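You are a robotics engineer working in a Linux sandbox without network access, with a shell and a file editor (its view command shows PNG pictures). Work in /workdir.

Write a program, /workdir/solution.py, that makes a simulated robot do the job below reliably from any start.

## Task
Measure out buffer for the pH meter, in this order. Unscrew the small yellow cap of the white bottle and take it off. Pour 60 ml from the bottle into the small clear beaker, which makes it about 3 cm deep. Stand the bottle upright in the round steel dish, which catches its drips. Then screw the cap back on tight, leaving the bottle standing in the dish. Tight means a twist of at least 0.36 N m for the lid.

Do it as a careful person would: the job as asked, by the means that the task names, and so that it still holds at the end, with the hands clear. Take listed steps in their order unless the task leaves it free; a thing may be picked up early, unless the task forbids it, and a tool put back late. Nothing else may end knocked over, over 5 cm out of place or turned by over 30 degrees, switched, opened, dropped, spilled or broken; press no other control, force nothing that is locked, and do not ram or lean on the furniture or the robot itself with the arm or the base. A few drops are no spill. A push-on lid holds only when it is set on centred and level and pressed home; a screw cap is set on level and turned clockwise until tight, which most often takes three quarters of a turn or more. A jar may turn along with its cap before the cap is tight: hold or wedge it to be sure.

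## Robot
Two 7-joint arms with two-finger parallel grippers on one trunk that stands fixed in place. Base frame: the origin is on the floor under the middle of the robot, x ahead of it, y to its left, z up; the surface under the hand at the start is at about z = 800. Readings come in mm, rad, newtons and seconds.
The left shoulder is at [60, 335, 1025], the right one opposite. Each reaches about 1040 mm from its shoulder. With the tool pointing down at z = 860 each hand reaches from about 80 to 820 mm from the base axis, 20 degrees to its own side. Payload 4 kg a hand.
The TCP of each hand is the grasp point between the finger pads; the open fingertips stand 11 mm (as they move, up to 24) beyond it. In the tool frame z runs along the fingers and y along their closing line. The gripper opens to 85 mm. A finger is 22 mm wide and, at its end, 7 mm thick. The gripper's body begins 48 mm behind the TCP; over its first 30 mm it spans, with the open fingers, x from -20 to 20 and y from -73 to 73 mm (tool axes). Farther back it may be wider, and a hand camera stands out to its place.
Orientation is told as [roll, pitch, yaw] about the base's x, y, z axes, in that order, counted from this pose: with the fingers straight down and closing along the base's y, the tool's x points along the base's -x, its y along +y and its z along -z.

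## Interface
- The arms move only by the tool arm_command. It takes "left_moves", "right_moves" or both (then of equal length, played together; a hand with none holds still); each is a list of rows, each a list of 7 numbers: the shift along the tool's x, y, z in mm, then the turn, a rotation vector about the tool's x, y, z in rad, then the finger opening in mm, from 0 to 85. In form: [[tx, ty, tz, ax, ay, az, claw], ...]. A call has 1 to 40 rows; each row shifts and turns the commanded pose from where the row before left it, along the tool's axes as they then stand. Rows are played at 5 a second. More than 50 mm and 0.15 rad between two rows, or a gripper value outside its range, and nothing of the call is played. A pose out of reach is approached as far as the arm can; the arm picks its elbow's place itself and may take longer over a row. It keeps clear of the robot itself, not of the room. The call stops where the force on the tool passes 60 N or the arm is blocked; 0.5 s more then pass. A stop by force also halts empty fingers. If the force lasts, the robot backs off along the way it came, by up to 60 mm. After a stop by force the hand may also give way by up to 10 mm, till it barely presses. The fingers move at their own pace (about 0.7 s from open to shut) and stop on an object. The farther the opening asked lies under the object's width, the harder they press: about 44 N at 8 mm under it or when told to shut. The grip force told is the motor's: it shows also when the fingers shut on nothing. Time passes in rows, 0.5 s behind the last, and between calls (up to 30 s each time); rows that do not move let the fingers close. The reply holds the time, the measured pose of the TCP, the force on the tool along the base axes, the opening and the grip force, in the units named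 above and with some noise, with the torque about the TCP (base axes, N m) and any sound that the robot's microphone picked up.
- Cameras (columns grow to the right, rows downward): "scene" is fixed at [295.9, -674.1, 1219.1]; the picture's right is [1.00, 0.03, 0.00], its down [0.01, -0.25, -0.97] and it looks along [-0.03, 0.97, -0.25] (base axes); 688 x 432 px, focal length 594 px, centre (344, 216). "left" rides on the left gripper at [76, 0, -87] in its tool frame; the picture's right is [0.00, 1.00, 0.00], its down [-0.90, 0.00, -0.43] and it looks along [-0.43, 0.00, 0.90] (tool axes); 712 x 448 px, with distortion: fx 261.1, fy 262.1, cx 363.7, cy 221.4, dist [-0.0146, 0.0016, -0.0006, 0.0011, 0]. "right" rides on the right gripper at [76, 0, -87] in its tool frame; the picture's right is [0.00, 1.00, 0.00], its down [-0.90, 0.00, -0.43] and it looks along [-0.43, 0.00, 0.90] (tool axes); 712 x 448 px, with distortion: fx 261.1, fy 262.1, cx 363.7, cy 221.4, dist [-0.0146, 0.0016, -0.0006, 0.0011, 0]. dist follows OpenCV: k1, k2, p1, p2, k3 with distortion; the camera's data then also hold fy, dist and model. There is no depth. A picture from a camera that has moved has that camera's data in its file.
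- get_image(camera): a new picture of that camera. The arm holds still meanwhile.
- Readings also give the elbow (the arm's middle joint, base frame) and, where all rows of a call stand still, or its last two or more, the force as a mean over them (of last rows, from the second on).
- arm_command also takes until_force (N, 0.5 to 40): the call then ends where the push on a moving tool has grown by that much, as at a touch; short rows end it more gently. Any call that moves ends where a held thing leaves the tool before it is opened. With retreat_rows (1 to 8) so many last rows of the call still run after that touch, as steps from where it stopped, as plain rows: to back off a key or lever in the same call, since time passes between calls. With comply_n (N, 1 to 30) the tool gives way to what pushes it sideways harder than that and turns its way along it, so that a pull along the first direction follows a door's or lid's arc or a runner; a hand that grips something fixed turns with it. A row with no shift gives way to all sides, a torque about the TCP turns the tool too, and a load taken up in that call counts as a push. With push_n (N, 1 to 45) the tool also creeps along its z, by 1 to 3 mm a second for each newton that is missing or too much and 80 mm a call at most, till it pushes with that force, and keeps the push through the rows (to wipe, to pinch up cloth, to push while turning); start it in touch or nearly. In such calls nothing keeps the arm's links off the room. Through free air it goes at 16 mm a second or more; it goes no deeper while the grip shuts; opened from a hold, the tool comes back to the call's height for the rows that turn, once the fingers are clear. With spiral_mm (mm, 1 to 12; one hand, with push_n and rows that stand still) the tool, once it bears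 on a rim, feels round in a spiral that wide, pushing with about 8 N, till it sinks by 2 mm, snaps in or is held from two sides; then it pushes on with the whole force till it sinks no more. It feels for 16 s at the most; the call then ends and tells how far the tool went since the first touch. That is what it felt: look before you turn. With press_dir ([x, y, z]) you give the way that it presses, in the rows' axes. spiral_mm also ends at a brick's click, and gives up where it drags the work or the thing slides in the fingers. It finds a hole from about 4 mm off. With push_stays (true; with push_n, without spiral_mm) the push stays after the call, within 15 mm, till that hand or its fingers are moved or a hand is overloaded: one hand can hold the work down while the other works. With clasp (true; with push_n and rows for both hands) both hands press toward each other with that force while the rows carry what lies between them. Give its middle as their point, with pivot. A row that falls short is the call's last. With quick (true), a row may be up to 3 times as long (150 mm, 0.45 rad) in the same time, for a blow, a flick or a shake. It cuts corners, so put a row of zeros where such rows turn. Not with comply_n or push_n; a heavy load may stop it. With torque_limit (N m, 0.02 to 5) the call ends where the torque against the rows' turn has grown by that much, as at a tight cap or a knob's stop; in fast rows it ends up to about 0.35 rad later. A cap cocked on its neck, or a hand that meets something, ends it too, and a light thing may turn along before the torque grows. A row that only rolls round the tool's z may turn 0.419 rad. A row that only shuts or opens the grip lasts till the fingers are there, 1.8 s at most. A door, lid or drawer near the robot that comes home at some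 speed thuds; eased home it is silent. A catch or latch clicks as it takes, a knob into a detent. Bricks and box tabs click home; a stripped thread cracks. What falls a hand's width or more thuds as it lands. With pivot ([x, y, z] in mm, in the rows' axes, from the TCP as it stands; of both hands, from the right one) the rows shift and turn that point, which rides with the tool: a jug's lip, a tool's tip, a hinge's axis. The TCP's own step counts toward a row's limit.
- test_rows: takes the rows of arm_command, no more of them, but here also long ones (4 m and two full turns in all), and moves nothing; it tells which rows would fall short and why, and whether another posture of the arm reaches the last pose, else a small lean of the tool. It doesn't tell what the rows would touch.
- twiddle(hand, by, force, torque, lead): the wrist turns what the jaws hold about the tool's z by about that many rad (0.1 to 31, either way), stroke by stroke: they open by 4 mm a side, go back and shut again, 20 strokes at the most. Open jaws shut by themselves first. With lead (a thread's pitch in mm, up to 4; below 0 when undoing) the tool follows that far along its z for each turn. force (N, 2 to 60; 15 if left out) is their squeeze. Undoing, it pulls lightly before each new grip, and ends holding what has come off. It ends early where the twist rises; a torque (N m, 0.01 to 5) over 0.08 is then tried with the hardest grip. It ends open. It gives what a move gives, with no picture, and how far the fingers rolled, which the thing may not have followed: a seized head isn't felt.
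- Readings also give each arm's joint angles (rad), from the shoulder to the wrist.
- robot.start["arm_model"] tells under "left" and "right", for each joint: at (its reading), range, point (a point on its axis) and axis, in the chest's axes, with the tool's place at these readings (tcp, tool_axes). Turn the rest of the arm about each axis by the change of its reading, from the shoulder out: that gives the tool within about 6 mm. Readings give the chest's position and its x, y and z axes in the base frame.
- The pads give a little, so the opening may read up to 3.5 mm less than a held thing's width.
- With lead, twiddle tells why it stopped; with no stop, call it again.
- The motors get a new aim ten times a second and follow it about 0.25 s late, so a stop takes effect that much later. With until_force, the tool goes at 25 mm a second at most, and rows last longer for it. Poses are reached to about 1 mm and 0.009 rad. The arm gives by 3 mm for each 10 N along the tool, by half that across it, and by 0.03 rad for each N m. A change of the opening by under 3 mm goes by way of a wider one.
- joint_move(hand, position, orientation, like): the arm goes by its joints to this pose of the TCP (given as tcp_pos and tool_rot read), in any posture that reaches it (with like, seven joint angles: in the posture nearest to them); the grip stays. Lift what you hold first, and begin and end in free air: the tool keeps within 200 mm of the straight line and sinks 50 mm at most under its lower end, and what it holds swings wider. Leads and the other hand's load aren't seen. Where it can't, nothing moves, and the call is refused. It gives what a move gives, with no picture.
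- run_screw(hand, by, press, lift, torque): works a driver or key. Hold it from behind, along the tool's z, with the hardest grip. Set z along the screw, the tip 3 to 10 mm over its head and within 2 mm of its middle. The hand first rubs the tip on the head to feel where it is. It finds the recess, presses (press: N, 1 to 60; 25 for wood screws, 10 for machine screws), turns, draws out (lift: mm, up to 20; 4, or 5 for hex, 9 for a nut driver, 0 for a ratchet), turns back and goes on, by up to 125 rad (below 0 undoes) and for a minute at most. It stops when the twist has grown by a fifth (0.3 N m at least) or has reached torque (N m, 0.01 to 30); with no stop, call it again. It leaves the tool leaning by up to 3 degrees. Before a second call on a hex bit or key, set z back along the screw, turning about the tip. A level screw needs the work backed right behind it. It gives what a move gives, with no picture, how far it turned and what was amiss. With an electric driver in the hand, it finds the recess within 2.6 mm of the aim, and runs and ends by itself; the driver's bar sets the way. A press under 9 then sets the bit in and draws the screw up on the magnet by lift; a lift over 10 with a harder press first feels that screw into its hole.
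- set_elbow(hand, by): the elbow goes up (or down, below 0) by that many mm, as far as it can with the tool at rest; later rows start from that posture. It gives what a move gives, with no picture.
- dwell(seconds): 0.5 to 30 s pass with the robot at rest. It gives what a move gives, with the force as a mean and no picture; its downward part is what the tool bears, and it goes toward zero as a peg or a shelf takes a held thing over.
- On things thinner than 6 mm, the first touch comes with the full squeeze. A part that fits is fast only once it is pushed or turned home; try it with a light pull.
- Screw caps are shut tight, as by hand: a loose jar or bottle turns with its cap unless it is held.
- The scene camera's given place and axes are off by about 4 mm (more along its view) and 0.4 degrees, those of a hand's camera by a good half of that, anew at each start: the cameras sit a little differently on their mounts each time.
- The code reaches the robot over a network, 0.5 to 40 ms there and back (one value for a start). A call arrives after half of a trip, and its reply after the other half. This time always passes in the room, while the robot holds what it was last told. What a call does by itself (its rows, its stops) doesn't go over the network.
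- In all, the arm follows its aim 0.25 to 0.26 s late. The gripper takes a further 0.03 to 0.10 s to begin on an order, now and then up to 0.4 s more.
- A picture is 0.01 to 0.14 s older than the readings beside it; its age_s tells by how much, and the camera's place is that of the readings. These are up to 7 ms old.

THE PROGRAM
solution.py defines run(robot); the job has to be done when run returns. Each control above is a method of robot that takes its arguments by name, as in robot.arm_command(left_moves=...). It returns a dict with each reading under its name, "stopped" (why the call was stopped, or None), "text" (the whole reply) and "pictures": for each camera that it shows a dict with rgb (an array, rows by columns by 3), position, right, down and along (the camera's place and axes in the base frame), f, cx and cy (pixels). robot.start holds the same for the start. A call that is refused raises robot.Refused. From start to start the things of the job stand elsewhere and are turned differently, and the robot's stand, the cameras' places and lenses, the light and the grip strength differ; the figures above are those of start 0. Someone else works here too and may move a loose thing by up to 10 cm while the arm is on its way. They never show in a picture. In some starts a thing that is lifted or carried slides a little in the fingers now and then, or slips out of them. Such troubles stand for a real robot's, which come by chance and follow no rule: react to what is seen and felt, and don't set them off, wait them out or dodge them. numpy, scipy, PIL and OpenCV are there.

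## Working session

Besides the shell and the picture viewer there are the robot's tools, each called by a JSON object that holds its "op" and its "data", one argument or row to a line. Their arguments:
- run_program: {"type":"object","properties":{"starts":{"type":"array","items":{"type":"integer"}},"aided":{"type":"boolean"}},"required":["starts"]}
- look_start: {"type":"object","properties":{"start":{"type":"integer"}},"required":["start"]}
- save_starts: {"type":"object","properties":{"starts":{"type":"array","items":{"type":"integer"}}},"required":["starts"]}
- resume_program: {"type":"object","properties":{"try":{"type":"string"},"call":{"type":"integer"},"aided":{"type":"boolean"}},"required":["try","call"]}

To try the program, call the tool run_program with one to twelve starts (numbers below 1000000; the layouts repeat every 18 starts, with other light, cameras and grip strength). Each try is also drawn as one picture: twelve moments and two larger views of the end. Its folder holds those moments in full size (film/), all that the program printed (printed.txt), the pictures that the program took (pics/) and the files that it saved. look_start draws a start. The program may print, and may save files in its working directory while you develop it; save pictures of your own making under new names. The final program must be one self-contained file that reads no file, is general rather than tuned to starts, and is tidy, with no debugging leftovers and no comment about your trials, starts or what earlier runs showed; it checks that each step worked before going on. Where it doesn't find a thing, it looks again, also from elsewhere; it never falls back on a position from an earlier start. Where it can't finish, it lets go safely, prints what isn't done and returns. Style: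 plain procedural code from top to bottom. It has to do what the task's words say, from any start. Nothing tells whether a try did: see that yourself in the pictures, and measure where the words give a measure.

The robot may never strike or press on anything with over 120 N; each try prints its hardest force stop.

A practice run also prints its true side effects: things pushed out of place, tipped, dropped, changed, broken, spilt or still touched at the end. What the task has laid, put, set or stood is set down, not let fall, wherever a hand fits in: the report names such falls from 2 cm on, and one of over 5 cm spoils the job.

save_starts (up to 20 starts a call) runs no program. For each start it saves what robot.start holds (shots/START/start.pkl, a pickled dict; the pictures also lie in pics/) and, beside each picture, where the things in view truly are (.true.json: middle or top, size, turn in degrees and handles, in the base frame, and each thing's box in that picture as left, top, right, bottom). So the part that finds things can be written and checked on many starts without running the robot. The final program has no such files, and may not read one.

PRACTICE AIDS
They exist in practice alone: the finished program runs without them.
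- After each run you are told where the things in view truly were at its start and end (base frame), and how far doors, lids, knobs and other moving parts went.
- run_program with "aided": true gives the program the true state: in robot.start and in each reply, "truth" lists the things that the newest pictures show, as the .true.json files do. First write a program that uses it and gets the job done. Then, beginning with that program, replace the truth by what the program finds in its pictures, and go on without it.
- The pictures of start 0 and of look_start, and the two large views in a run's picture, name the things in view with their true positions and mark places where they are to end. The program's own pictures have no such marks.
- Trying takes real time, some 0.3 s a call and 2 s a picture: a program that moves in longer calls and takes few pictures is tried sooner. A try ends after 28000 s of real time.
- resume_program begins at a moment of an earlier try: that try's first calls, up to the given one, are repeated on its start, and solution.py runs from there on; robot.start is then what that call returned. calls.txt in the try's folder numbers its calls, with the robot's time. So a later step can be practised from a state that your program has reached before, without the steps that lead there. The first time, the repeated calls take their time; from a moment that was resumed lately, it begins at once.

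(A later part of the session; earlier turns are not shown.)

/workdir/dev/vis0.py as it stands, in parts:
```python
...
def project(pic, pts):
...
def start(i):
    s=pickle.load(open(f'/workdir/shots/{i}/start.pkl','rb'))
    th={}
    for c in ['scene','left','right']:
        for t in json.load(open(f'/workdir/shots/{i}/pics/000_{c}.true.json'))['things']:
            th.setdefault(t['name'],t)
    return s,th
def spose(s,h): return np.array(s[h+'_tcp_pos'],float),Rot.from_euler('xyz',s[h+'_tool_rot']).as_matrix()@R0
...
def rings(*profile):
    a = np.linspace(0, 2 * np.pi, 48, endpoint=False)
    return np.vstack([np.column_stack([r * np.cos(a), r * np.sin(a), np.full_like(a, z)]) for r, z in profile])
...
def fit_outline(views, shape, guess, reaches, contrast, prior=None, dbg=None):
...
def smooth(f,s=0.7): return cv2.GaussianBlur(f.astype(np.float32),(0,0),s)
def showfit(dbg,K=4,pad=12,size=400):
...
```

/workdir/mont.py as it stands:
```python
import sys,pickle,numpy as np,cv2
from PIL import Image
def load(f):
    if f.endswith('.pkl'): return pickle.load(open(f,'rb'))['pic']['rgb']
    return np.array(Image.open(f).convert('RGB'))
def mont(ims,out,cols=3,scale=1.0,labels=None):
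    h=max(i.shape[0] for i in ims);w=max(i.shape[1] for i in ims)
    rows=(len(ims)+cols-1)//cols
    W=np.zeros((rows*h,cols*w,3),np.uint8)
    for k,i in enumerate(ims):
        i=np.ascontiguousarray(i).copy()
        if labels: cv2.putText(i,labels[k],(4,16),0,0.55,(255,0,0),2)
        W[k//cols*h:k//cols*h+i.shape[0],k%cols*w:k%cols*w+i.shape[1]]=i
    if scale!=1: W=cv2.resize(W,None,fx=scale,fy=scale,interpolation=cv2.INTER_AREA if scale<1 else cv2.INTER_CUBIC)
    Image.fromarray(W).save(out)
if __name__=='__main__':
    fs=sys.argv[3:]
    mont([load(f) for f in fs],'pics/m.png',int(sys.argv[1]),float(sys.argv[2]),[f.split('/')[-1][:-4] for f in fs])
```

```bash
cd /workdir; cat > dev/t_geo.py <<'E'
import sys,glob;sys.path.insert(0,'dev');sys.path.insert(0,'.')
from vis0 import *
from mont import mont
np.set_printoptions(precision=2,suppress=True,linewidth=170)
def L(run,n):
    d=pickle.load(open(glob.glob(f'runs/{run}/snap{n:02d}*')[0],'rb'));return d['pic'],spose(d['S'],d['cam'])
def fingers(tip=8.3,yi=42.6,yo=50.6,w=9.8):
    return [np.array([[x,s*y,z] for x in(-w,w) for y in(yi,yo) for z in(tip,tip-10)]) for s in(-1,1)]
def yellow(pic):
    r,g,b=np.moveaxis(smooth(pic['rgb']),2,0);return np.minimum(r,g)-b
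# right camera: bundle on the true cap
ps=[L('002_start5',n) for n in(1,2,3,4)]
pic,(p,R)=ps[1]
B=np.max([q[0]['rgb'][...,2] for q in ps[:3]],0)
x,sup=fit_outline([(pic,-smooth(B))],lambda x,pic:[p+(b+x[:3])@R.T for b in fingers()],[0,0,0],[9,4,2,2],40,prior=[3,3,3]);print('fingers',x,sup)
ims=[]
for corr in(0,1):
  for pic,(p,R) in ps:
    pic=dict(pic,position=pic['position']-corr*R@x)
    dbg=[]
    y,sup=fit_outline([(pic,yellow(pic))],lambda y,pic:[y+rings((19,991),(20,990),(20,975),(19,970),(18,968))],[473,28,0],[12,6,3,2],25,dbg=dbg)
    print(corr,y,sup)
    if corr: ims+=showfit(dbg)[:1]
pic,(p,R)=L('004_start5',2);pic=dict(pic,position=pic['position']-R@x);dbg=[]
y,sup=fit_outline([(pic,yellow(pic))],lambda y,pic:[np.r_[472.4,y[0]*0+27.8,0]+rings((y[1]-1,y[2]+1.3),(y[1],y[2]),(y[1]-1,y[2]-1.3))],[0,19,970],[12,6,3,2],25,dbg=dbg);print(y,sup)
ims+=showfit(dbg)[:1]
im=cv2.resize(pic['rgb'][30:430,170:570],None,fx=2,fy=2,interpolation=cv2.INTER_CUBIC)
for r,z in[(16,988),(16,972),(39,930),(39,920)]:
    for u in project(pic,rings((r,z))+[472.4,27.8,0]): cv2.circle(im,tuple(np.int32((u-[170,30]+.5)*2)),1,(255,0,0),-1)
mont(ims,'pics/m.png',5,0.8);mont([im],'pics/m2.png',1)
E
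python3 dev/t_geo.py
```

```text
fingers [-0.37  3.53  0.94] 0.578125
0 [477.07  27.72   1.45] 0.9791666666666666
0 [475.92  30.12   1.18] 0.8333333333333334
0 [476.46  27.77   1.11] 0.6979166666666666
0 [476.33  27.31   1.41] 0.6354166666666666
1 [473.87  26.02   2.06] 0.9791666666666666
1 [472.73  28.4    1.76] 0.8333333333333334
1 [473.27  26.02   1.7 ] 0.6979166666666666
1 [473.12  25.62   2.04] 0.6354166666666666
[  0.    20.83 971.74] 0.5729166666666666
```

View /workdir/pics/m.png

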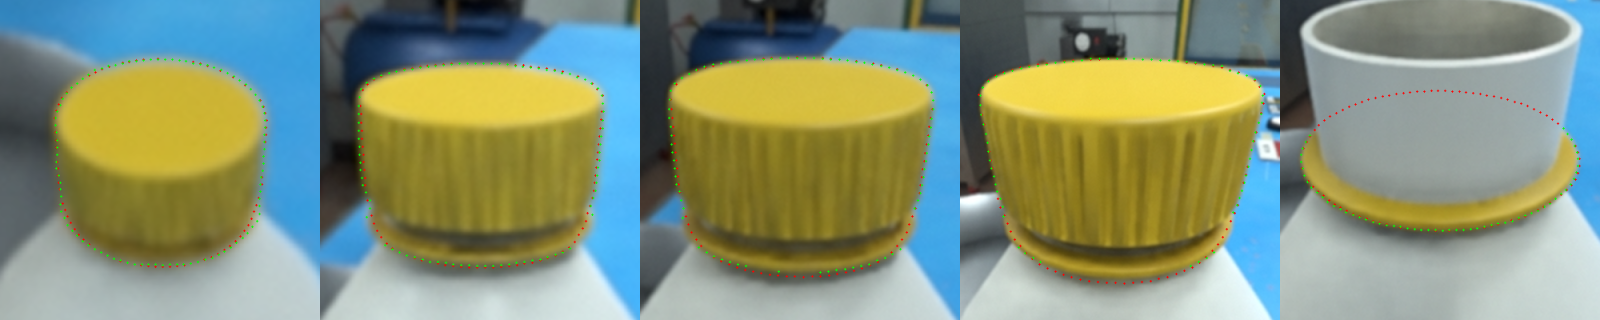

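View /workdir/pics/m2.png

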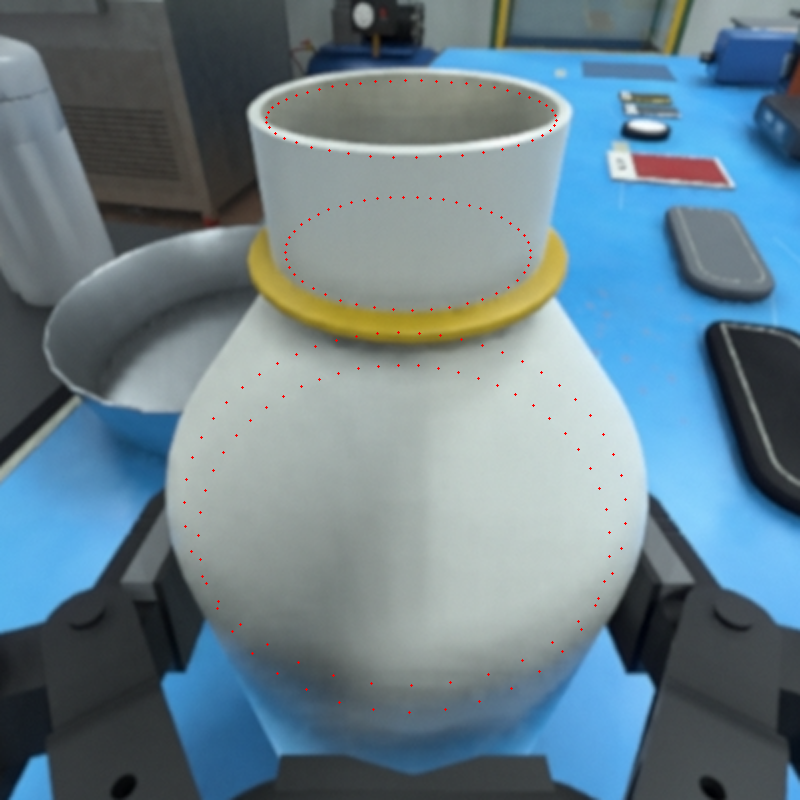

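```bash
cd /workdir; cat > dev/main.py <<'E'
"""Measure 60 ml of buffer into the beaker, stand the bottle in the dish and cap it again.

The right hand holds the bottle from the side. The left hand works the cap from above and, while
the cap lies on the bench, watches the level in the beaker. Units: mm, rad, N, s, ml.
"""
import time

import cv2
import numpy as np
from scipy.ndimage import map_coordinates
from scipy.spatial.transform import Rotation

# The robot.
UP = np.array([0.0, 0.0, 1.0])
TOOL_DOWN = np.diag([-1.0, 1.0, -1.0])
SHOULDER = {"left": np.array([60.0, 335.0, 1025.0]), "right": np.array([60.0, -335.0, 1025.0])}
UPPER_ARM, FOREARM, WRIST_TO_TCP = 421.0, 314.0, 310.0
CAMERA_ON_TOOL = np.array([76.0, 0.0, -87.0])
COLUMNS = [(np.array([60.0, -330.0]), 50.0), (np.array([40.0, 0.0]), 40.0)]
ELBOW_UP = [0.3, 0.3, 0.0, 1.3, 0.0, 1.5, 2.2]
ELBOW_OUT = [-0.6, 1.3, -1.1, 1.7, -0.2, 0.9, 1.9]
OPEN, SHUT, ROUND_CAP = 85.0, 0.0, 56.0

# The things, as (radius, height above their foot).
BENCH = 800.0
RING = [(19.4, 169.0), (20.5, 170.5), (19.4, 172.0)]
HEAD = RING + [(20.0, 175.0), (20.0, 190.0), (19.0, 191.0)]
CAP = [(20.0, 0.0), (20.0, 15.0), (19.0, 16.0)]
BOTTLE = [(40.0, 0.0), (40.0, 140.0), (18.0, 169.0), (20.5, 170.5), (17.7, 173.0), (17.7, 188.0)]
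BEAKER = [(26.0, 0.0), (26.0, 70.0)]
DISH = [(95.0, 46.0)]
BORE, BEAKER_FLOOR = 24.5, 2.5
CAP_SEAT = 175.0

# How they are handled.
GRIP_HEIGHT, GRIP_PITCH = 110.0, np.radians(12)
CAP_GRIP = 23.0
CARRY_FOOT = BENCH + 95
HOVER = BENCH + 270
DOSE = 60.0
TIGHT = 0.36

state = {}


class Trouble(Exception):
    """A step did not work and could not be put right."""


# ---------------------------------------------------------------------------------------- geometry

def toward(angle):
    return np.array([np.cos(angle), np.sin(angle), 0.0])


def bearing(vector):
    return np.arctan2(vector[1], vector[0])


def turn(vector):
    return Rotation.from_rotvec(vector).as_matrix()


def at_height(point, z):
    return np.array([point[0], point[1], z], float)


def apart(a, b):
    """Level distance between points, or between each of many points and one."""
    return np.linalg.norm(np.asarray(a)[..., :2] - np.asarray(b)[..., :2], axis=-1)


def tool_axes(x, z):
    return np.column_stack([x, np.cross(z, x), z])


def from_side(heading):
    """Fingers closing level, camera on top, dipped a little so that the wrist rides high."""
    c, s = np.cos(GRIP_PITCH), np.sin(GRIP_PITCH)
    return tool_axes(s * toward(heading) + c * UP, c * toward(heading) - s * UP)


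def from_above(point):
    """Left hand straight down over a point, turned so that its wrist has room either way."""
    return turn(UP * (bearing(at_height(point, 0) - SHOULDER["left"]) + 1.3)) @ TOOL_DOWN


def rings(profile):
    """Points on a round upright thing whose foot is at the origin."""
    a = np.linspace(0, 2 * np.pi, 48, endpoint=False)
    return np.vstack([np.column_stack([r * np.cos(a), r * np.sin(a), np.full_like(a, z)]) for r, z in profile])


# ------------------------------------------------------------------------------------------ motion

def call(control, **arguments):
    reply = getattr(state["robot"], control)(**arguments)
    state["now"].update(reply)
    return reply


def pose(hand):
    now = state["now"]
    axes = Rotation.from_euler("xyz", now[hand + "_tool_rot"]).as_matrix() @ TOOL_DOWN
    return np.array(now[hand + "_tcp_pos"], float), axes


def opening(hand):
    return state["now"][hand + "_opening"]


def rows_through(hand, poses, step, twist):
    place, axes = pose(hand)
    rows = []
    for goal, goal_axes in poses:
        shift, spin = goal - place, Rotation.from_matrix(axes.T @ goal_axes).as_rotvec()
        count = int(max(np.linalg.norm(shift) / step, np.linalg.norm(spin) / twist)) + 1
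        for _ in range(count):
            rows.append([*(axes.T @ shift / count).tolist(), *(spin / count).tolist(), state["claw"][hand]])
            axes = axes @ turn(spin / count)
        place = goal
    return rows


def play(hand, rows, **options):
    """Play rows; returns why they were stopped, or None."""
    for first in range(0, len(rows), 40):
        stopped = call("arm_command", **{hand + "_moves": rows[first:first + 40]}, **options)["stopped"]
        if stopped:
            return stopped
    return None


def miss(hand, goal, goal_axes):
    """How far the hand is from a pose, with a turn counted at 100 mm from the TCP."""
    place, axes = pose(hand)
    return max(np.linalg.norm(goal - place), 100 * Rotation.from_matrix(axes.T @ goal_axes).magnitude())


def follow(hand, poses, step=40.0, twist=0.12, within=4.0):
    """Go through poses and make sure of the last one."""
    stopped = play(hand, rows_through(hand, poses, step, twist))
    for _ in range(3):
        if stopped or miss(hand, *poses[-1]) < within:
            break
        stopped = play(hand, rows_through(hand, poses[-1:], step, twist))
    if stopped or miss(hand, *poses[-1]) > within + 3:
        raise Trouble(f"the {hand} hand did not get to {poses[-1][0].round()}: {stopped or 'it fell short'}")


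def move(hand, goal, axes=None, **pace):
    follow(hand, [(goal, pose(hand)[1] if axes is None else axes)], **pace)


def rise(hand, z, **pace):
    place = pose(hand)[0]
    if place[2] < z - 3:
        move(hand, at_height(place, z), **pace)


def feel(hand, shift, force, step=1.5):
    """Move slowly until something is touched; tells whether it was."""
    place, axes = pose(hand)
    return bool(play(hand, rows_through(hand, [(place + shift, axes)], step, 0.1), until_force=force))


def swing(hand, goal, axes, posture):
    """Go by the joints, in free air, into a given posture."""
    angles = Rotation.from_matrix(axes @ TOOL_DOWN.T).as_euler("xyz")
    call("joint_move", hand=hand, position=goal.tolist(), orientation=angles.tolist(), like=posture)
    if miss(hand, goal, axes) > 8:
        raise Trouble(f"the {hand} arm did not swing to {goal.round()}")


def grip(hand, width):
    state["claw"][hand] = width
    play(hand, [[0.0] * 6 + [width]] * 2)
    return opening(hand)


def load(hand, seconds):
    """The mean downward pull on the hand."""
    return -call("dwell", seconds=seconds)[hand + "_mean force"][2]


# ------------------------------------------------------------------------------------------ vision

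def camera_axes(picture):
    return np.array([picture["right"], picture["down"], picture["along"]])


def remounted(picture, error):
    """The picture with its camera shifted along its own axes (mm) and rolled about its view (mrad)."""
    axes = camera_axes(picture)
    right, down, along = turn([0, 0, error[3] / 1000]).T @ axes
    return dict(picture, position=picture["position"] + error[:3] @ axes, right=right, down=down, along=along)


def look(hand):
    return remounted(call("get_image", camera=hand)["pictures"][hand], state["mount"][hand])


def project(picture, points):
    x, y, z = np.moveaxis((points - picture["position"]) @ camera_axes(picture).T, -1, 0)
    x, y = (np.clip(c / np.maximum(z, 1e-3), -2, 2) for c in (x, y))
    k1, k2, p1, p2, k3 = picture["dist"]
    r2 = x * x + y * y
    bulge = 1 + r2 * (k1 + r2 * (k2 + r2 * k3))
    u = x * bulge + 2 * p1 * x * y + p2 * (r2 + 2 * x * x)
    v = y * bulge + 2 * p2 * x * y + p1 * (r2 + 2 * y * y)
    return np.stack([picture["f"] * u + picture["cx"] - 0.5, picture["fy"] * v + picture["cy"] - 0.5], -1)


def back_project(picture, pixel, z):
    lens = np.array([[picture["f"], 0, picture["cx"] - 0.5], [0, picture["fy"], picture["cy"] - 0.5], [0, 0, 1]])
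    x, y = cv2.undistortPoints(np.array([[pixel]], float), lens, np.array(picture["dist"], float))[0, 0]
    ray = np.array([x, y, 1.0]) @ camera_axes(picture)
    return picture["position"] + ray * (z - picture["position"][2]) / min(ray[2], -1e-6)


def sample(field, pixels):
    return map_coordinates(field, [pixels[..., 1], pixels[..., 0]], order=1, cval=np.nan)


def channels(picture):
    return cv2.split(cv2.GaussianBlur(picture["rgb"].astype(np.float32), (0, 0), 0.7))


def bench_blue(picture):
    r, _, b = channels(picture)
    return (b > 1.15 * r + 8) & (b > 70)


# Each field is higher on its thing than around it, and a step of 1 makes a clear edge.

def yellow_field(picture):
    r, g, b = channels(picture)
    return (np.minimum(r, g) - b) / 60


def steel_field(picture):
    r, _, b = channels(picture)
    return np.minimum(r - b, 0) / 60


def glass_field(picture):
    _, g, b = channels(picture)
    return np.where(bench_blue(picture), -np.log(g + b + 1) / 0.12, np.nan)


def outline(picture, points, count=96):
    """Even samples of a convex body's outline: as mixes of its points, and their outward normals."""
    pixels = project(picture, points)
    a = cv2.convexHull(pixels.astype(np.float32), returnPoints=False)[:, 0]
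    b = np.roll(a, -1)
    length = np.linalg.norm(pixels[b] - pixels[a], axis=1) + 1e-9
    ends = np.cumsum(length)
    at = (np.arange(count) + 0.5) * ends[-1] / count
    side = np.searchsorted(ends, at)
    share = (ends[side] - at) / length[side]
    mix = np.zeros((count, len(points)))
    mix[np.arange(count), a[side]] += share
    mix[np.arange(count), b[side]] += 1 - share
    along = (pixels[b[side]] - pixels[a[side]]) / length[side, None]
    return mix, np.column_stack([along[:, 1], -along[:, 0]])


def nearest_edges(field, pixels, normals, reach):
    """Along each normal: the offset of the field's steepest drop, whether it is an edge, whether it is seen."""
    offsets = np.arange(-reach - 2, reach + 2.25, 0.5)
    line = sample(field, pixels[:, None] + offsets[:, None] * normals[:, None])
    drop = np.nan_to_num(line[:, :-6] - line[:, 6:])
    k = drop[:, 1:-1].argmax(1) + 1
    before, peak, after = (drop[np.arange(len(k)), k + i] for i in (-1, 0, 1))
    gap = offsets[k + 3] + 0.25 * (before - after) / np.minimum(before - 2 * peak + after, -1e-6)
    return gap, (peak > 0.4) & (peak >= np.maximum(before, after)), np.isfinite(line).all(1)


def fit_outline(views, bodies, guess, spread, reaches=(8, 4, 2, 2)):
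    """Fit convex bodies, a function of some parameters, to the edges in (picture, field) views.

    Returns the parameters and the share of the outline in view that lies on an edge.
    """
    guess, pull = np.array(guess, float), np.diag(1 / np.array(spread, float))
    fit = guess.copy()
    for reach in reaches:
        slopes, gaps, in_view = [], [], 0
        nudged = [bodies(fit + 0.01 * e) for e in np.eye(len(fit))]
        for picture, field in views:
            for part, points in enumerate(bodies(fit)):
                mix, normals = outline(picture, points)
                pixels = project(picture, mix @ points)
                gap, edge, seen = nearest_edges(field, pixels, normals, reach)
                slope = [((project(picture, mix @ n[part]) - pixels) * normals).sum(1) / 0.01 for n in nudged]
                slopes.append(np.transpose(slope)[edge & seen])
                gaps.append(gap[edge & seen])
                in_view += seen.sum()
        slope, gap, step = np.vstack(slopes), np.concatenate(gaps), np.zeros(len(fit))
        for scale in np.geomspace(reach, 0.7, 8):
            weight = 1 / (1 + ((gap - slope @ step) / scale) ** 2)
            step = np.linalg.lstsq(np.vstack([slope * weight[:, None], pull]),
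                                   np.r_[gap * weight, pull @ (guess - fit)], rcond=None)[0]
        fit += step
    return fit, (np.abs(gap - slope @ step) < 1.2).sum() / max(in_view, 64)


def calibrate(hand, pictures):
    """Find how the camera sits on its mount from where it sees the open fingertips.

    The last picture is of the present pose. The fingers are dark and stay put in all of the
    pictures, so the brightest of each pixel gives them a clean background.
    """
    picture = pictures[-1]
    place, axes = pose(hand)
    field = -np.max([channels(p)[2] for p in pictures], axis=0) / 100
    tips = [place + np.array([[x, side * y, z] for x in (-9.8, 9.8) for y in (42.6, 50.6) for z in (-1.7, 8.3)]) @ axes.T
            for side in (-1, 1)]

    def as_seen(error):
        true = remounted(picture, error)
        return [picture["position"] + (tip - true["position"]) @ camera_axes(true).T @ camera_axes(picture) for tip in tips]

    error, support = fit_outline([(picture, field)], as_seen, np.zeros(4), [1, 1, 2, 2], (12, 6, 3, 2, 2))
    if support > 0.4:
        state["mount"][hand] = error
    return support > 0.4


def bench_grid(step, near=None, within=None):
    x, y = np.meshgrid(np.arange(250.0, 690.0, step), np.arange(-650.0, 650.0, step))
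    grid = np.column_stack([x.ravel(), y.ravel(), np.full(x.size, BENCH)])
    return grid if near is None else grid[apart(grid, near) < within]


def find_vessel(pictures, profile, field_of, near=None):
    """Try the outline of the beaker or the dish all over the bench, or near a place; returns its foot or None."""
    radius, foot, top = profile[0][0], profile[0][1], profile[-1][1]
    margin = 3 + radius / 15
    angles = np.radians(np.r_[np.linspace(90, 270, 11), np.linspace(-70, 70, 8), [90] * 3, [-90] * 3])
    heights = BENCH + np.r_[[top] * 11, [foot] * 8, np.tile(np.linspace(foot, top, 5)[1:4], 2)]
    views = [(p, field_of(p)) for p in pictures]
    grid = bench_grid(margin, near, 140)
    score = np.zeros(len(grid))
    for picture, field in views:
        a = bearing((picture["position"] - grid).T)[:, None] + angles
        inner, outer = (sample(field, project(picture, np.stack(
            [grid[:, :1] + r * np.cos(a), grid[:, 1:2] + r * np.sin(a), heights + 0 * a], -1)))
            for r in (radius - margin, radius + margin))
        score += np.nan_to_num(np.clip(inner - outer, -1, 1)).mean(1)
    best, best_merit, body = None, 0.0, rings(profile)
    for _ in range(4):
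        peak = score.argmax()
        fit, support = fit_outline(views, lambda p: [body + at_height(p, BENCH)], grid[peak, :2], [10, 10], (5, 3, 2))
        if support > 0.45 and score[peak] > 0.45 and support * score[peak] > best_merit:
            best, best_merit = at_height(fit, BENCH), support * score[peak]
        score[apart(grid, grid[peak]) < radius] = 0
    return best


def yellow_blobs(picture):
    """Middle and greatest width, in pixels, of each strongly yellow patch."""
    r, g, b = channels(picture)
    mask = (np.minimum(r, g) - b > 30) & (b < 0.6 * r) & (g > 0.65 * r) & (g < 1.15 * r)
    for contour in cv2.findContours(mask.astype(np.uint8), cv2.RETR_EXTERNAL, cv2.CHAIN_APPROX_NONE)[0]:
        middle, radius = cv2.minEnclosingCircle(contour)
        if radius > 7:
            yield middle, 2 * radius


def find_yellow(picture, profile, foot, near=None, within=140):
    """Find a level yellow part of the bottle whose foot is at about a given height; returns that foot or None."""
    body = rings(profile)
    middle = (profile[0][1] + profile[-1][1]) / 2
    views = [(picture, yellow_field(picture))]
    best, best_support = None, 0.4
    for pixel, width in yellow_blobs(picture):
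        guess = at_height(back_project(picture, pixel, foot + middle), foot)
        if not 220 < guess[0] < 720 or (near is not None and apart(guess, near) > within):
            continue
        expected = 2 * cv2.minEnclosingCircle(project(picture, body + guess).astype(np.float32))[1]
        if not 0.75 < width / expected < 1.3:
            continue
        fit, support = fit_outline(views, lambda p: [body + p], guess, [20, 20, 0.1], (max(5, width / 6), 5, 3, 2))
        if support > best_support:
            best, best_support = fit, support
    return best


def refit_yellow(picture, profile, guess):
    """Place a level yellow part close to the camera in all three axes; returns its foot or None."""
    body = rings(profile)
    fit, support = fit_outline([(picture, yellow_field(picture))], lambda p: [body + p], guess, [10, 10, 10],
                               (40, 20, 10, 5, 3, 2))
    return fit if support > 0.35 else None


def tint(picture):
    r, g, b = channels(picture)
    return np.log((r + g + 20) / (b + 10))


def liquid_volume(picture, empty, beaker):
    """The ml in the beaker, from where the picture has turned yellow since it was empty."""
    field = (tint(picture) - tint(empty)) / 0.25
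    floor = beaker + UP * BEAKER_FLOOR
    depths = np.arange(0.0, 60.0, 0.5)
    far = np.array([toward(bearing(beaker - picture["position"]) + a) for a in np.radians(np.arange(-50, 51, 5))])
    wet = np.median(sample(field, project(picture, floor + BORE * far + depths[:, None, None] * UP)), axis=1)
    depth = depths[np.cumsum(np.clip(np.nan_to_num(wet), 0, 1.4) - 0.7).argmax()]
    if depth > 5:
        fit, support = fit_outline([(picture, field)], lambda p: [rings([(BORE, 0), (BORE, p[2])]) + floor + [*p[:2], 0]],
                                   [0, 0, depth], [1, 1, 3], (3, 2))
        if support > 0.4:
            depth = fit[2]
    return np.pi * BORE ** 2 * depth / 1000


# ---------------------------------------------------------------------------------------- planning

def strain(place, axes):
    """How awkward a side grip is for the right arm with its elbow out; above 1 it is near a limit."""
    wrist = place - WRIST_TO_TCP * axes[:, 2]
    reach = np.linalg.norm(wrist - SHOULDER["right"])
    cosine = (FOREARM ** 2 + reach ** 2 - UPPER_ARM ** 2) / (2 * FOREARM * reach)
    bend = bearing(axes[:, 2]) - bearing(wrist - SHOULDER["right"]) - np.arccos(np.clip(cosine, -1, 1))
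    return max(abs(reach - 495) / 215, abs(bend - 1.1) / 0.85, (wrist[0] - 450) / 230)


def easiest_heading(cost):
    return min(np.radians(np.arange(50, 151, 2.5)), key=cost)


def holding_heading(foot):
    grip_point = at_height(foot, BENCH + GRIP_HEIGHT)
    return easiest_heading(lambda h: max(strain(grip_point - back * toward(h), from_side(h)) for back in (0, 100)))


def pouring_pose(beaker, heading, tilt, extra=0.0):
    """The right hand's pose with the bottle tilted and its lip as low over the beaker as is safe."""
    ahead = toward(heading - np.pi / 2)
    radius, height = np.transpose(BOTTLE)
    along = np.arange(0.0, height[-1] + 1)
    side = np.interp(along, height, radius)
    side[np.abs(along - state["held_at"][2]) < 14] = 58.0
    side, along = np.r_[side, 73.0] - radius[-1], np.r_[along, state["held_at"][2] - 10] - height[-1]
    out = side * np.cos(tilt) + along * np.sin(tilt) + 4.0
    drop = side * np.sin(tilt) - along * np.cos(tilt)
    floor = np.where(out > -BEAKER[-1][0] - 4, BEAKER[-1][1] + 5, 14.0)
    floor[-1] = 14.0
    lip = at_height(beaker + 4.0 * ahead, BENCH + (floor + drop).max() + extra)
    lean = turn(toward(heading) * tilt)
    tcp_from_lip = turn(UP * heading) @ state["held_at"] - radius[-1] * ahead - height[-1] * UP
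    return lip + lean @ tcp_from_lip, lean @ from_side(heading)


def pouring_heading(beaker):
    def cost(heading):
        body = beaker + np.arange(40, 190, 20)[:, None] * toward(heading + np.pi / 2)
        room = min(apart(body, middle).min() - radius for middle, radius in COLUMNS + [(state["dish"], DISH[0][0])])
        poses = [pouring_pose(beaker, heading, tilt) for tilt in (0.0, 1.5)]
        return max(1 + (65 - room) / 40, *(strain(*p) for p in poses))
    return easiest_heading(cost)


def vantage(point, direction, back, z, aside=0.0):
    """A pose of the left hand with its camera that far from a point, leaning out as far as reach needs."""
    across = toward(direction + np.pi / 2)
    eye = at_height(point + back * toward(direction) + aside * across, z)
    for lean in np.radians(np.arange(15, 60, 5)):
        axes = tool_axes(across, -np.sin(lean) * toward(direction) - np.cos(lean) * UP)
        place = eye - axes @ CAMERA_ON_TOOL
        if np.linalg.norm(place - WRIST_TO_TCP * axes[:, 2] - SHOULDER["left"]) < 660:
            break
    return place, axes


def free_spots(pictures, radius, others):
    """Places within the left hand's reach where the bench shows bare and the given (place, room) pairs allow."""
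    grid = bench_grid(10.0)
    reach = apart(grid, SHOULDER["left"])
    grid = grid[(reach > 260) & (reach < 590) & (grid[:, 0] > 310) & (grid[:, 0] < 520)]
    for place, room in others:
        grid = grid[apart(grid, place) > room]
    disc = rings([(radius, 0), (radius / 2, 0)])[::2]
    bare = [np.nan_to_num(sample(bench_blue(p).astype(np.float32), project(p, grid[:, None] + disc))).mean(1) > 0.95
            for p in pictures]
    return grid[np.any(bare, axis=0)]


def under_right_arm(points, foot):
    """Which points the left hand can't get down to while the right one holds a bottle standing there."""
    along = toward(holding_heading(foot))
    nearest = foot - np.clip((foot - points) @ along, 0, 600)[..., None] * along
    return apart(points, nearest) < 165


# ------------------------------------------------------------------------------------------- steps

def survey():
    """Calibrate both hand cameras and find the bottle, the beaker and the dish."""
    raw = {hand: [state["robot"].start["pictures"][hand]] for hand in SHOULDER}
    stations = [(430, 300, 1150, 0.0), (360, 170, 1130, 0.25), (480, 200, 1170, 0.1), (360, 380, 1120, 0.15)]
    pictures, calibrated = [], set()
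    for count, (x, y, z, lean) in enumerate(stations):
        for hand, side in (("right", -1), ("left", 1)):
            place, axes = np.array([x, side * y, z], float), turn([0, lean, 0]) @ turn(UP * side * 0.5) @ TOOL_DOWN
            if count == 0:
                swing(hand, place, axes, ELBOW_UP)
            else:
                move(hand, place, axes)
            raw[hand].append(call("get_image", camera=hand)["pictures"][hand])
            if count and calibrate(hand, raw[hand]):
                calibrated.add(hand)
        if len(calibrated) < 2:
            continue
        pictures = [remounted(p, state["mount"][hand]) for hand in raw for p in raw[hand][-2:]]
        heads = [find_yellow(p, HEAD, BENCH) for p in pictures]
        heads = [(apart(foot, p["position"]), foot) for foot, p in zip(heads, pictures) if foot is not None]
        state["bottle"] = min(heads, key=lambda h: h[0])[1] if heads else None
        state["beaker"] = find_vessel(pictures, BEAKER, glass_field)
        state["dish"] = find_vessel(pictures, DISH, steel_field)
        if all(state[thing] is not None for thing in ("bottle", "beaker", "dish")):
            state["survey"] = pictures
            return
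    raise Trouble("the bottle, the beaker and the dish were not all found")


def left_over(point, z=HOVER):
    """Bring the left hand over a point, or as near as it reaches pointing down."""
    away = at_height(point, 0) - at_height(SHOULDER["left"], 0)
    place = at_height(SHOULDER["left"] + away * min(1, 610 / np.linalg.norm(away)), z)
    rise("left", HOVER)
    move("left", place, from_above(place))


def left_aside():
    left_over(np.array([400.0, 480.0]), HOVER + 70)


def note_hold(foot):
    """Keep where the right TCP is on the upright bottle: along its heading, across it, above the foot."""
    place, axes = pose("right")
    state["held_at"] = turn(-UP * bearing(axes[:, 2])) @ (place - foot)


def held_foot():
    place, axes = pose("right")
    return place - turn(UP * bearing(axes[:, 2])) @ state["held_at"]


def grip_bottle(profile):
    """Close in on the standing bottle from the side, looking again at every stage, and grip it."""
    stages = [(150, 80), (110, 20), (70, 0), (35, 0), (0, 0)]
    for _ in range(5):
        heading = holding_heading(state["bottle"])
        axes = from_side(heading)
        high = at_height(state["bottle"] - 150 * toward(heading), HOVER + 20)
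        if pose("right")[1][2, 2] < -0.5:
            swing("right", high, axes, ELBOW_OUT)
        else:
            rise("right", high[2])
            move("right", high, axes)
        for back, above in stages:
            goal = state["bottle"] + (GRIP_HEIGHT + above) * UP - back * axes[:, 2]
            move("right", goal, axes, step=30.0 if back > 50 else 8.0, within=4.0 if back > 70 else 1.0)
            foot = find_yellow(look("right"), profile, state["bottle"][2], state["bottle"])
            if foot is None:
                break
            moved, state["bottle"] = apart(foot, state["bottle"]), at_height(foot, state["bottle"][2])
            if moved > (30 if above else 8 if back > 50 else 3):
                break
        else:
            if 74 < grip("right", SHUT) < 82:
                state["holding"] = True
                note_hold(state["bottle"])
                check_hold(profile)
                state["bottle"] = at_height(held_foot(), state["bottle"][2])
                return
            grip("right", OPEN)
        if back < 110:
            move("right", pose("right")[0] - (110 - back) * axes[:, 2], step=15.0)
    raise Trouble("the bottle could not be gripped")


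def check_hold(profile):
    """See where the upright bottle sits in the fingers now, as it may have slid."""
    foot = refit_yellow(look("right"), profile, held_foot())
    if foot is None or opening("right") < 70:
        raise Trouble("the bottle is not where it should be in the hand")
    note_hold(foot)


def carry_bottle(foot, heading):
    axes = from_side(heading)
    rise("right", CARRY_FOOT + state["held_at"][2], step=15.0)
    move("right", at_height(foot, CARRY_FOOT) + turn(UP * heading) @ state["held_at"], axes, step=25.0, twist=0.08)


def stand_bottle(profile, floor):
    """Lower the carried bottle until what is under it takes its weight, and let it settle upright."""
    check_hold(profile)
    place = pose("right")[0]
    if not feel("right", UP * (floor + 12 - held_foot()[2]), 4.0, step=5.0):
        feel("right", -22 * UP, 3.0, step=1.0)
    foot = held_foot()
    if abs(foot[2] - floor) > 7 or load("right", 1.0) > 3:
        move("right", place, step=15.0)
        return False
    grip("right", OPEN)
    grip("right", SHUT)
    check_hold(profile)
    state["bottle"] = held_foot()
    return True


def release_bottle():
    grip("right", OPEN)
    state["holding"] = False
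    place, axes = pose("right")
    move("right", place - 100 * axes[:, 2], step=12.0)
    rise("right", HOVER)


def locate(thing, profile, field_of):
    """Look afresh at the beaker or the dish from above, from one place after another until it shows."""
    for shift in ([0, 0, 0], [-40, 110, 0], [60, -70, 0]):
        left_over(state[thing] + shift, HOVER + 40)
        foot = find_vessel([look("left")], profile, field_of, state[thing])
        if foot is not None:
            state[thing] = foot
            return
    raise Trouble(f"the {thing} was not found again")


def bring_within_reach():
    """Stand the bottle on a bare spot that the left hand reaches, unless it is on one."""
    if apart(state["bottle"], SHOULDER["left"]) < 605:
        return
    for _ in range(3):
        spots = free_spots(state["survey"], 55, [(state["beaker"], 130), (state["dish"], 190)])
        if not len(spots):
            break
        spot = spots[apart(spots, state["bottle"]).argmin()]
        left_aside()
        carry_bottle(spot, holding_heading(spot))
        if stand_bottle(HEAD, BENCH):
            return
        state["bottle"] = spot
    raise Trouble("there is no free place for the bottle within the left hand's reach")


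def holds_cap():
    return state["claw"]["left"] == SHUT and 35 < opening("left") < 42


def unscrew_cap():
    left_over(state["bottle"])
    foot = find_yellow(look("left"), HEAD, state["bottle"][2], state["bottle"], 15)
    if foot is not None:
        state["bottle"] = (state["bottle"] + foot) / 2
    grip("left", ROUND_CAP)
    move("left", state["bottle"] + (CAP_SEAT + CAP_GRIP) * UP, step=15.0, within=1.0)
    for _ in range(3):
        reply = call("twiddle", hand="left", by=-12, force=40, lead=-3)
        print(reply["text"].splitlines()[-3:])
        if "come off" in reply["text"]:
            break
    else:
        raise Trouble("the cap does not come off")
    state["claw"]["left"] = SHUT
    rise("left", pose("left")[0][2] + 20, step=5.0)
    rise("left", HOVER)
    unwind = 1.8 - state["now"]["left_joint angles"][6]
    count = int(abs(unwind) / 0.3) + 1
    play("left", [[0.0] * 5 + [unwind / count, SHUT]] * count)
    if not holds_cap():
        raise Trouble("no cap")


def lay_cap_down():
    """Set the cap on a bare spot that the right arm will leave open."""
    spots = free_spots(state["survey"], 40, [(state["beaker"], 260), (state["dish"], 175)])
    hidden = under_right_arm(spots, state["dish"]) | under_right_arm(spots, state["bottle"])
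    spot = spots[(apart(spots, state["bottle"]) + 1000 * hidden).argmin()]
    left_over(spot)
    look("left")
    move("left", spot + (CAP_GRIP + 60) * UP)
    if not feel("left", -52 * UP, 3.0, step=5.0):
        feel("left", -14 * UP, 3.0, step=1.0)
    state["cap"] = at_height(pose("left")[0], BENCH)
    grip("left", ROUND_CAP)
    rise("left", HOVER)


def tilt_bottle(heading, tilts, **pace):
    poses = [pouring_pose(state["beaker"], heading, t, 25 * max(0.0, 1 - t / 1.2)) for t in tilts]
    follow("right", poses, **pace)
    state["tilt"] = tilts[-1]


def get_ready_to_pour():
    """Bring the left camera beside the beaker and the bottle's lip over it, just short of pouring."""
    for _ in range(4):
        heading = pouring_heading(state["beaker"])
        left_over(SHOULDER["left"] + [340, 0, 0], HOVER + 70)
        carry_bottle(state["beaker"] + 70 * toward(heading + np.pi / 2), heading)
        check_hold(RING)
        state["full"] = load("right", 30)
        planned = state["beaker"]
        for back, z, aside in ((230, BENCH + 370, 60), (150, BENCH + 195, 0)):
            move("left", *vantage(state["beaker"], heading + 0.25, back, z, aside))
            foot = find_vessel([look("left"), look("right")], BEAKER, glass_field, state["beaker"])
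            if foot is None:
                raise Trouble("the beaker was not found again")
            state["beaker"] = foot
            if apart(foot, planned) > 20:
                break
        else:
            tilt_bottle(heading, np.radians(np.arange(0, 71, 5)), step=20.0, twist=0.06)
            return heading, look("left")
    raise Trouble("the beaker does not stay put")


def pour():
    heading, empty = get_ready_to_pour()
    #POUR
    tilt_bottle(heading, np.radians(np.arange(65, -1, -5)), step=20.0, twist=0.08)
    print("weighed", (state["full"] - load("right", 30)) / 0.00981, "seen", liquid_volume(look("left"), empty, state["beaker"]))


def stand_in_dish():
    for _ in range(3):
        locate("dish", DISH, steel_field)
        left_over(state["dish"] + [0, 220, 0], HOVER + 70)
        carry_bottle(state["dish"], holding_heading(state["dish"]))
        foot = find_vessel([look("left")], DISH, steel_field, state["dish"])
        if foot is not None and apart(foot, state["dish"]) > 15:
            continue
        if stand_bottle(RING, BENCH + 5):
            return
    raise Trouble("the bottle could not be stood in the dish")


def pick_up_cap():
    left_over(state["cap"])
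    grip("left", ROUND_CAP)
    for z in (HOVER, BENCH + 110, BENCH + 50):
        move("left", at_height(state["cap"], z), within=1.5)
        foot = find_yellow(look("left"), CAP, BENCH, state["cap"])
        if foot is None:
            raise Trouble("the cap was not found")
        state["cap"] = foot
    move("left", state["cap"] + 50 * UP, within=1.0)
    move("left", state["cap"] + CAP_GRIP * UP, step=8.0, within=1.0)
    grip("left", SHUT)
    look("left")
    rise("left", HOVER)


def screw_cap_on():
    left_over(state["bottle"])
    look("left")
    seat = state["bottle"] + (CAP_SEAT + CAP_GRIP) * UP
    move("left", seat + 18 * UP, step=15.0, within=0.7)
    look("left"), look("right")
    feel("left", -20 * UP, 4.0, step=0.8)
    print("cap touches at", pose("left")[0] - seat, state["now"]["left_ft_force"])
    look("right")
    for _ in range(3):
        reply = call("twiddle", hand="left", by=12, force=30, torque=0.55, lead=3)
        print(reply["text"])
        print("cap now at", pose("left")[0] - seat)
        break
    grip("left", ROUND_CAP)
    rise("left", HOVER)
    look("right")


def run(robot):
    state.clear()
    state.update(robot=robot, now=dict(robot.start), claw={"left": OPEN, "right": OPEN}, holding=False,
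                 mount={"left": np.zeros(4), "right": np.zeros(4)}, tilt=0.0)
    survey()
    left_aside()
    grip_bottle(HEAD)
    bring_within_reach()
    unscrew_cap()
    lay_cap_down()
    pour()
    stand_in_dish()
    pick_up_cap()
    screw_cap_on()
    release_bottle()
E
cat > dev/hooks.py <<'E'


# ---- practice-only logging
import pickle, traceback
np.set_printoptions(precision=2, suppress=True, linewidth=200)
_run, _call = run, call
TRUE = {}
_n = [0]
def call(control, **arguments):
    keep = {k: v for k, v in state.items() if k not in ("robot", "now", "survey")}
    keep["claw"] = dict(keep["claw"])
    r = _call(control, **arguments)
    _n[0] += 1
    for t in r.get("truth") or []:
        TRUE[t["name"]] = t
    if control == "get_image":
        c = arguments["camera"]
        pic = dict(r["pictures"][c]); rgb = pic.pop("rgb")
        pic["png"] = cv2.imencode(".png", rgb)[1]
        pickle.dump(dict(pic=pic, cam=c, S={k: v for k, v in state["now"].items() if k not in ("pictures", "arm_model")}, true=dict(TRUE), state=keep, where=[f.name for f in traceback.extract_stack()[-6:-1]]), open(f"s{_n[0]:03d}_{c}.pkl", "wb"))
    if r.get("stopped") or "heard" in r.get("text", ""):
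        print(f"   [{_n[0]}] t={r['t']} {control} stopped={r.get('stopped')}", [l for l in r["text"].splitlines() if "heard" in l])
    return r
def _true(name):
    t = TRUE.get(name)
    return None if t is None else np.array([*t["centre"][:2], t["foot_top_z"][0]])
def _wrap(name, what=None):
    f = globals()[name]
    def g(*a, **k):
        n0 = _n[0]
        if what is None:
            pickle.dump({k: v for k, v in state.items() if k not in ("robot", "now")}, open(f"state{n0:03d}.pkl", "wb")) if name in SAVE else None
            print(f"[{n0}] t={state['now']['t']} {name}")
        r = f(*a, **k)
        if what is not None:
            print(f"   [{_n[0]}] {name}", what(a, r))
        else:
            print(f"   qL={state['now']['left_joint angles']} qR={state['now']['right_joint angles']}")
        return r
    globals()[name] = g
def _err(r, name):
    t = _true(name)
    return f"{name} {r} err {None if r is None or t is None else r - t}"
SAVE = ("pour", "pick_up_cap", "lay_cap_down")
for _s in ("survey", "grip_bottle", "bring_within_reach", "unscrew_cap", "lay_cap_down", "pour", "stand_in_dish", "pick_up_cap", "screw_cap_on", "release_bottle"):
    _wrap(_s)
_wrap("find_vessel", lambda a, r: _err(r, "beaker" if a[1] is BEAKER else "catch dish"))
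_wrap("find_yellow", lambda a, r: _err(r, "lid" if a[1] is CAP else "buffer bottle"))
_wrap("check_hold", lambda a, r: f"held_at {state['held_at']} open {opening('right')} " + _err(held_foot(), "buffer bottle"))
_wrap("calibrate", lambda a, r: f"{a[0]} {r} {state['mount'][a[0]]}")
_wrap("pouring_heading", lambda a, r: np.degrees(r))
_wrap("load", lambda a, r: r)
def run(robot):
    for t in robot.start.get("truth") or []:
        TRUE[t["name"]] = t
    _run(robot)
E
cat > dev/pour1.txt <<'E'
    tilt_bottle(heading, np.radians([75]), step=20.0, twist=0.06)
    t0 = state["now"]["t"]
    play("right", rows_through("right", [pouring_pose(state["beaker"], heading, np.radians(83))], 20, 0.15))
    print("tilt", np.degrees(np.arccos(pose("right")[1][:, 1] @ -UP if 0 else (pose("right")[1] @ from_side(heading).T)[2, 2])))
    for _ in range(40):
        pic = look("left")
        v = liquid_volume(pic, empty, state["beaker"])
        print("level", round(state["now"]["t"] - pic["age_s"] - t0, 2), round(v, 1))
        if v > 56:
            break
        time.sleep(0.4)
    tilt_bottle(heading, np.radians([70]), step=30.0, twist=0.14)
    for _ in range(3):
        print("after", liquid_volume(look("left"), empty, state["beaker"]))
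        time.sleep(1)
E
cat > dev/build.py <<'E'
import sys
m=open('dev/main.py').read()
for a in sys.argv[1:]:
    if a.endswith('.txt'): m=m.replace('    #POUR\n',open(a).read())
m+=''.join(open(a).read() for a in sys.argv[1:] if a.endswith('.py'))
open('solution.py','w').write(m)
E
python3 dev/build.py dev/pour1.txt dev/hooks.py; python3 -m pyflakes solution.py 2>&1 | head; python3 -c "import solution"
```

```text
python3.13: No module named pyflakes
```

{"op": "run_program", "data": {
  "starts": [5],
  "aided": true
}}

```text
start 5: the program crashed; ended at 75 s after 80 calls; force stops 0; side effects: none; picture: runs/005_start5/film.png
truly, at the start (base frame, mm): buffer bottle middle [473.0, 28.0, 894.0], turned 172.0 degrees; beaker middle [497.0, -146.0, 835.0], turned 160.0 degrees; catch dish middle [330.0, 192.0, 823.0], turned -84.0 degrees; lid middle [473.0, 28.0, 983.0], turned 172.0 degrees; brass eyelet middle [600.0, 70.0, 802.0], turned 90.0 degrees; shoulder pad middle [640.0, 223.0, 806.0]; brass eyelet middle [630.0, 25.0, 802.0], turned 90.0 degrees; brass eyelet middle [600.0, -20.0, 802.0], turned 90.0 degrees; shoulder pad middle [640.0, 413.0, 806.0]; leather tab middle [590.0, -130.0, 802.0], turned -90.0 degrees
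truly, at the end (base frame, mm): buffer bottle middle [473.0, 28.0, 894.0], turned 172.0 degrees; beaker middle [497.0, -146.0, 835.0], turned 160.0 degrees; catch dish middle [330.0, 192.0, 823.0], turned -84.0 degrees; lid middle [473.0, 28.0, 983.0], turned 172.0 degrees; leather tab middle [590.0, -130.0, 802.0], turned -90.0 degrees; brass eyelet middle [600.0, -20.0, 802.0], turned 90.0 degrees; brass eyelet middle [630.0, 25.0, 802.0], turned 90.0 degrees; leather tab middle [660.0, -130.0, 802.0], turned -90.0 degrees; brass eyelet middle [600.0, 70.0, 802.0], turned 90.0 degrees; tread block middle [630.0, -260.0, 806.0], turned -87.0 degrees; shoulder pad middle [640.0, 223.0, 806.0]; shoulder pad middle [640.0, 413.0, 806.0]; shade card middle [630.0, 610.0, 802.0], turned -90.0 degrees
truly, parts that move: hardness tester head slides from 0 (shut) to 70 (open) mm: 68.9 at the start, 68.9 to 68.9 on the way, 68.9 at the end; hardness tester power switch turns from -7 (shut) to 7 (open) degrees: -7 at the start, -7 to -7 on the way, -7 at the end; eyelet press ram slides from 0 (shut) to 42 (open) mm: -0 at the start, -0 to -0 on the way, -0 at the end; needle detector sense dial turns from 0 (shut) to 60 (open) degrees: 0 at the start, 0 to 0 on the way, 0 at the end
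el beaker [ 497.1  -144.32  800.  ] err [0.1  1.68 0.  ]
   [8] find_vessel catch dish [329.69 192.64 800.  ] err [-0.31  0.64  0.  ]
   qL=[0.241, 0.241, -0.213, 1.347, -0.059, 1.78, 2.176] qR=[0.258, 0.234, -0.185, 1.347, -0.068, 1.787, 2.187]
[9] t=14.3 grip_bottle
   [12] find_yellow buffer bottle [472.59  27.88 800.  ] err [-0.41 -0.12 -0.  ]
   [14] find_yellow buffer bottle [471.86  28.99 800.02] err [-1.14  0.99  0.02]
   [16] find_yellow buffer bottle [471.71  29.89 800.09] err [-1.29  1.89  0.09]
   [18] find_yellow buffer bottle None err None
   [23] find_yellow buffer bottle [472.58  27.49 800.  ] err [-0.42 -0.51 -0.  ]
   [25] find_yellow buffer bottle [471.77  29.2  800.03] err [-1.23  1.2   0.03]
   [27] find_yellow buffer bottle [471.4   28.93 800.1 ] err [-1.6   0.93  0.1 ]
   [31] find_yellow buffer bottle [471.64  28.62 800.11] err [-1.36  0.62  0.11]
   [34] find_yellow buffer bottle None err None
   [39] find_yellow buffer bottle [472.99  27.11 799.99] err [-0.01 -0.89 -0.01]
   [41] find_yellow buffer bottle [471.89  28.84 800.02] err [-1.11  0.84  0.02]
   [45] find_yellow buffer bottle [471.52  29.21 800.1 ] err [-1.48  1.21  0.1 ]
   [48] find_yellow buffer bottle None err None
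   [53] find_yellow buffer bottle [472.36  27.87 800.  ] err [-0.64 -0.13  0.  ]
   [55] find_yellow buffer bottle [471.72  29.24 800.04] err [-1.28  1.24  0.04]
   [58] find_yellow buffer bottle [471.77  29.48 800.09] err [-1.23  1.48  0.09]
   [61] find_yellow buffer bottle [471.82  28.41 800.08] err [-1.18  0.41  0.08]
   [65] find_yellow buffer bottle None err None
   [70] find_yellow buffer bottle [472.54  27.71 800.  ] err [-0.46 -0.29  0.  ]
   [72] find_yellow buffer bottle [471.83  28.78 800.04] err [-1.17  0.78  0.04]
   [77] find_yellow buffer bottle [471.71  29.64 800.09] err [-1.29  1.64  0.09]
   [79] find_yellow buffer bottle None err None
Traceback (most recent call last):
  File "solution.py", line 863, in run
    _run(robot)
    ~~~~^^^^^^^
  File "solution.py", line 799, in run
    grip_bottle(HEAD)
    ~~~~~~~~~~~^^^^^^
  File "solution.py", line 841, in g
    r = f(*a, **k)
  File "solution.py", line 582, in grip_bottle
    raise Trouble("the bottle could not be gripped")
<run_path>.Trouble: the bottle could not be gripped
```

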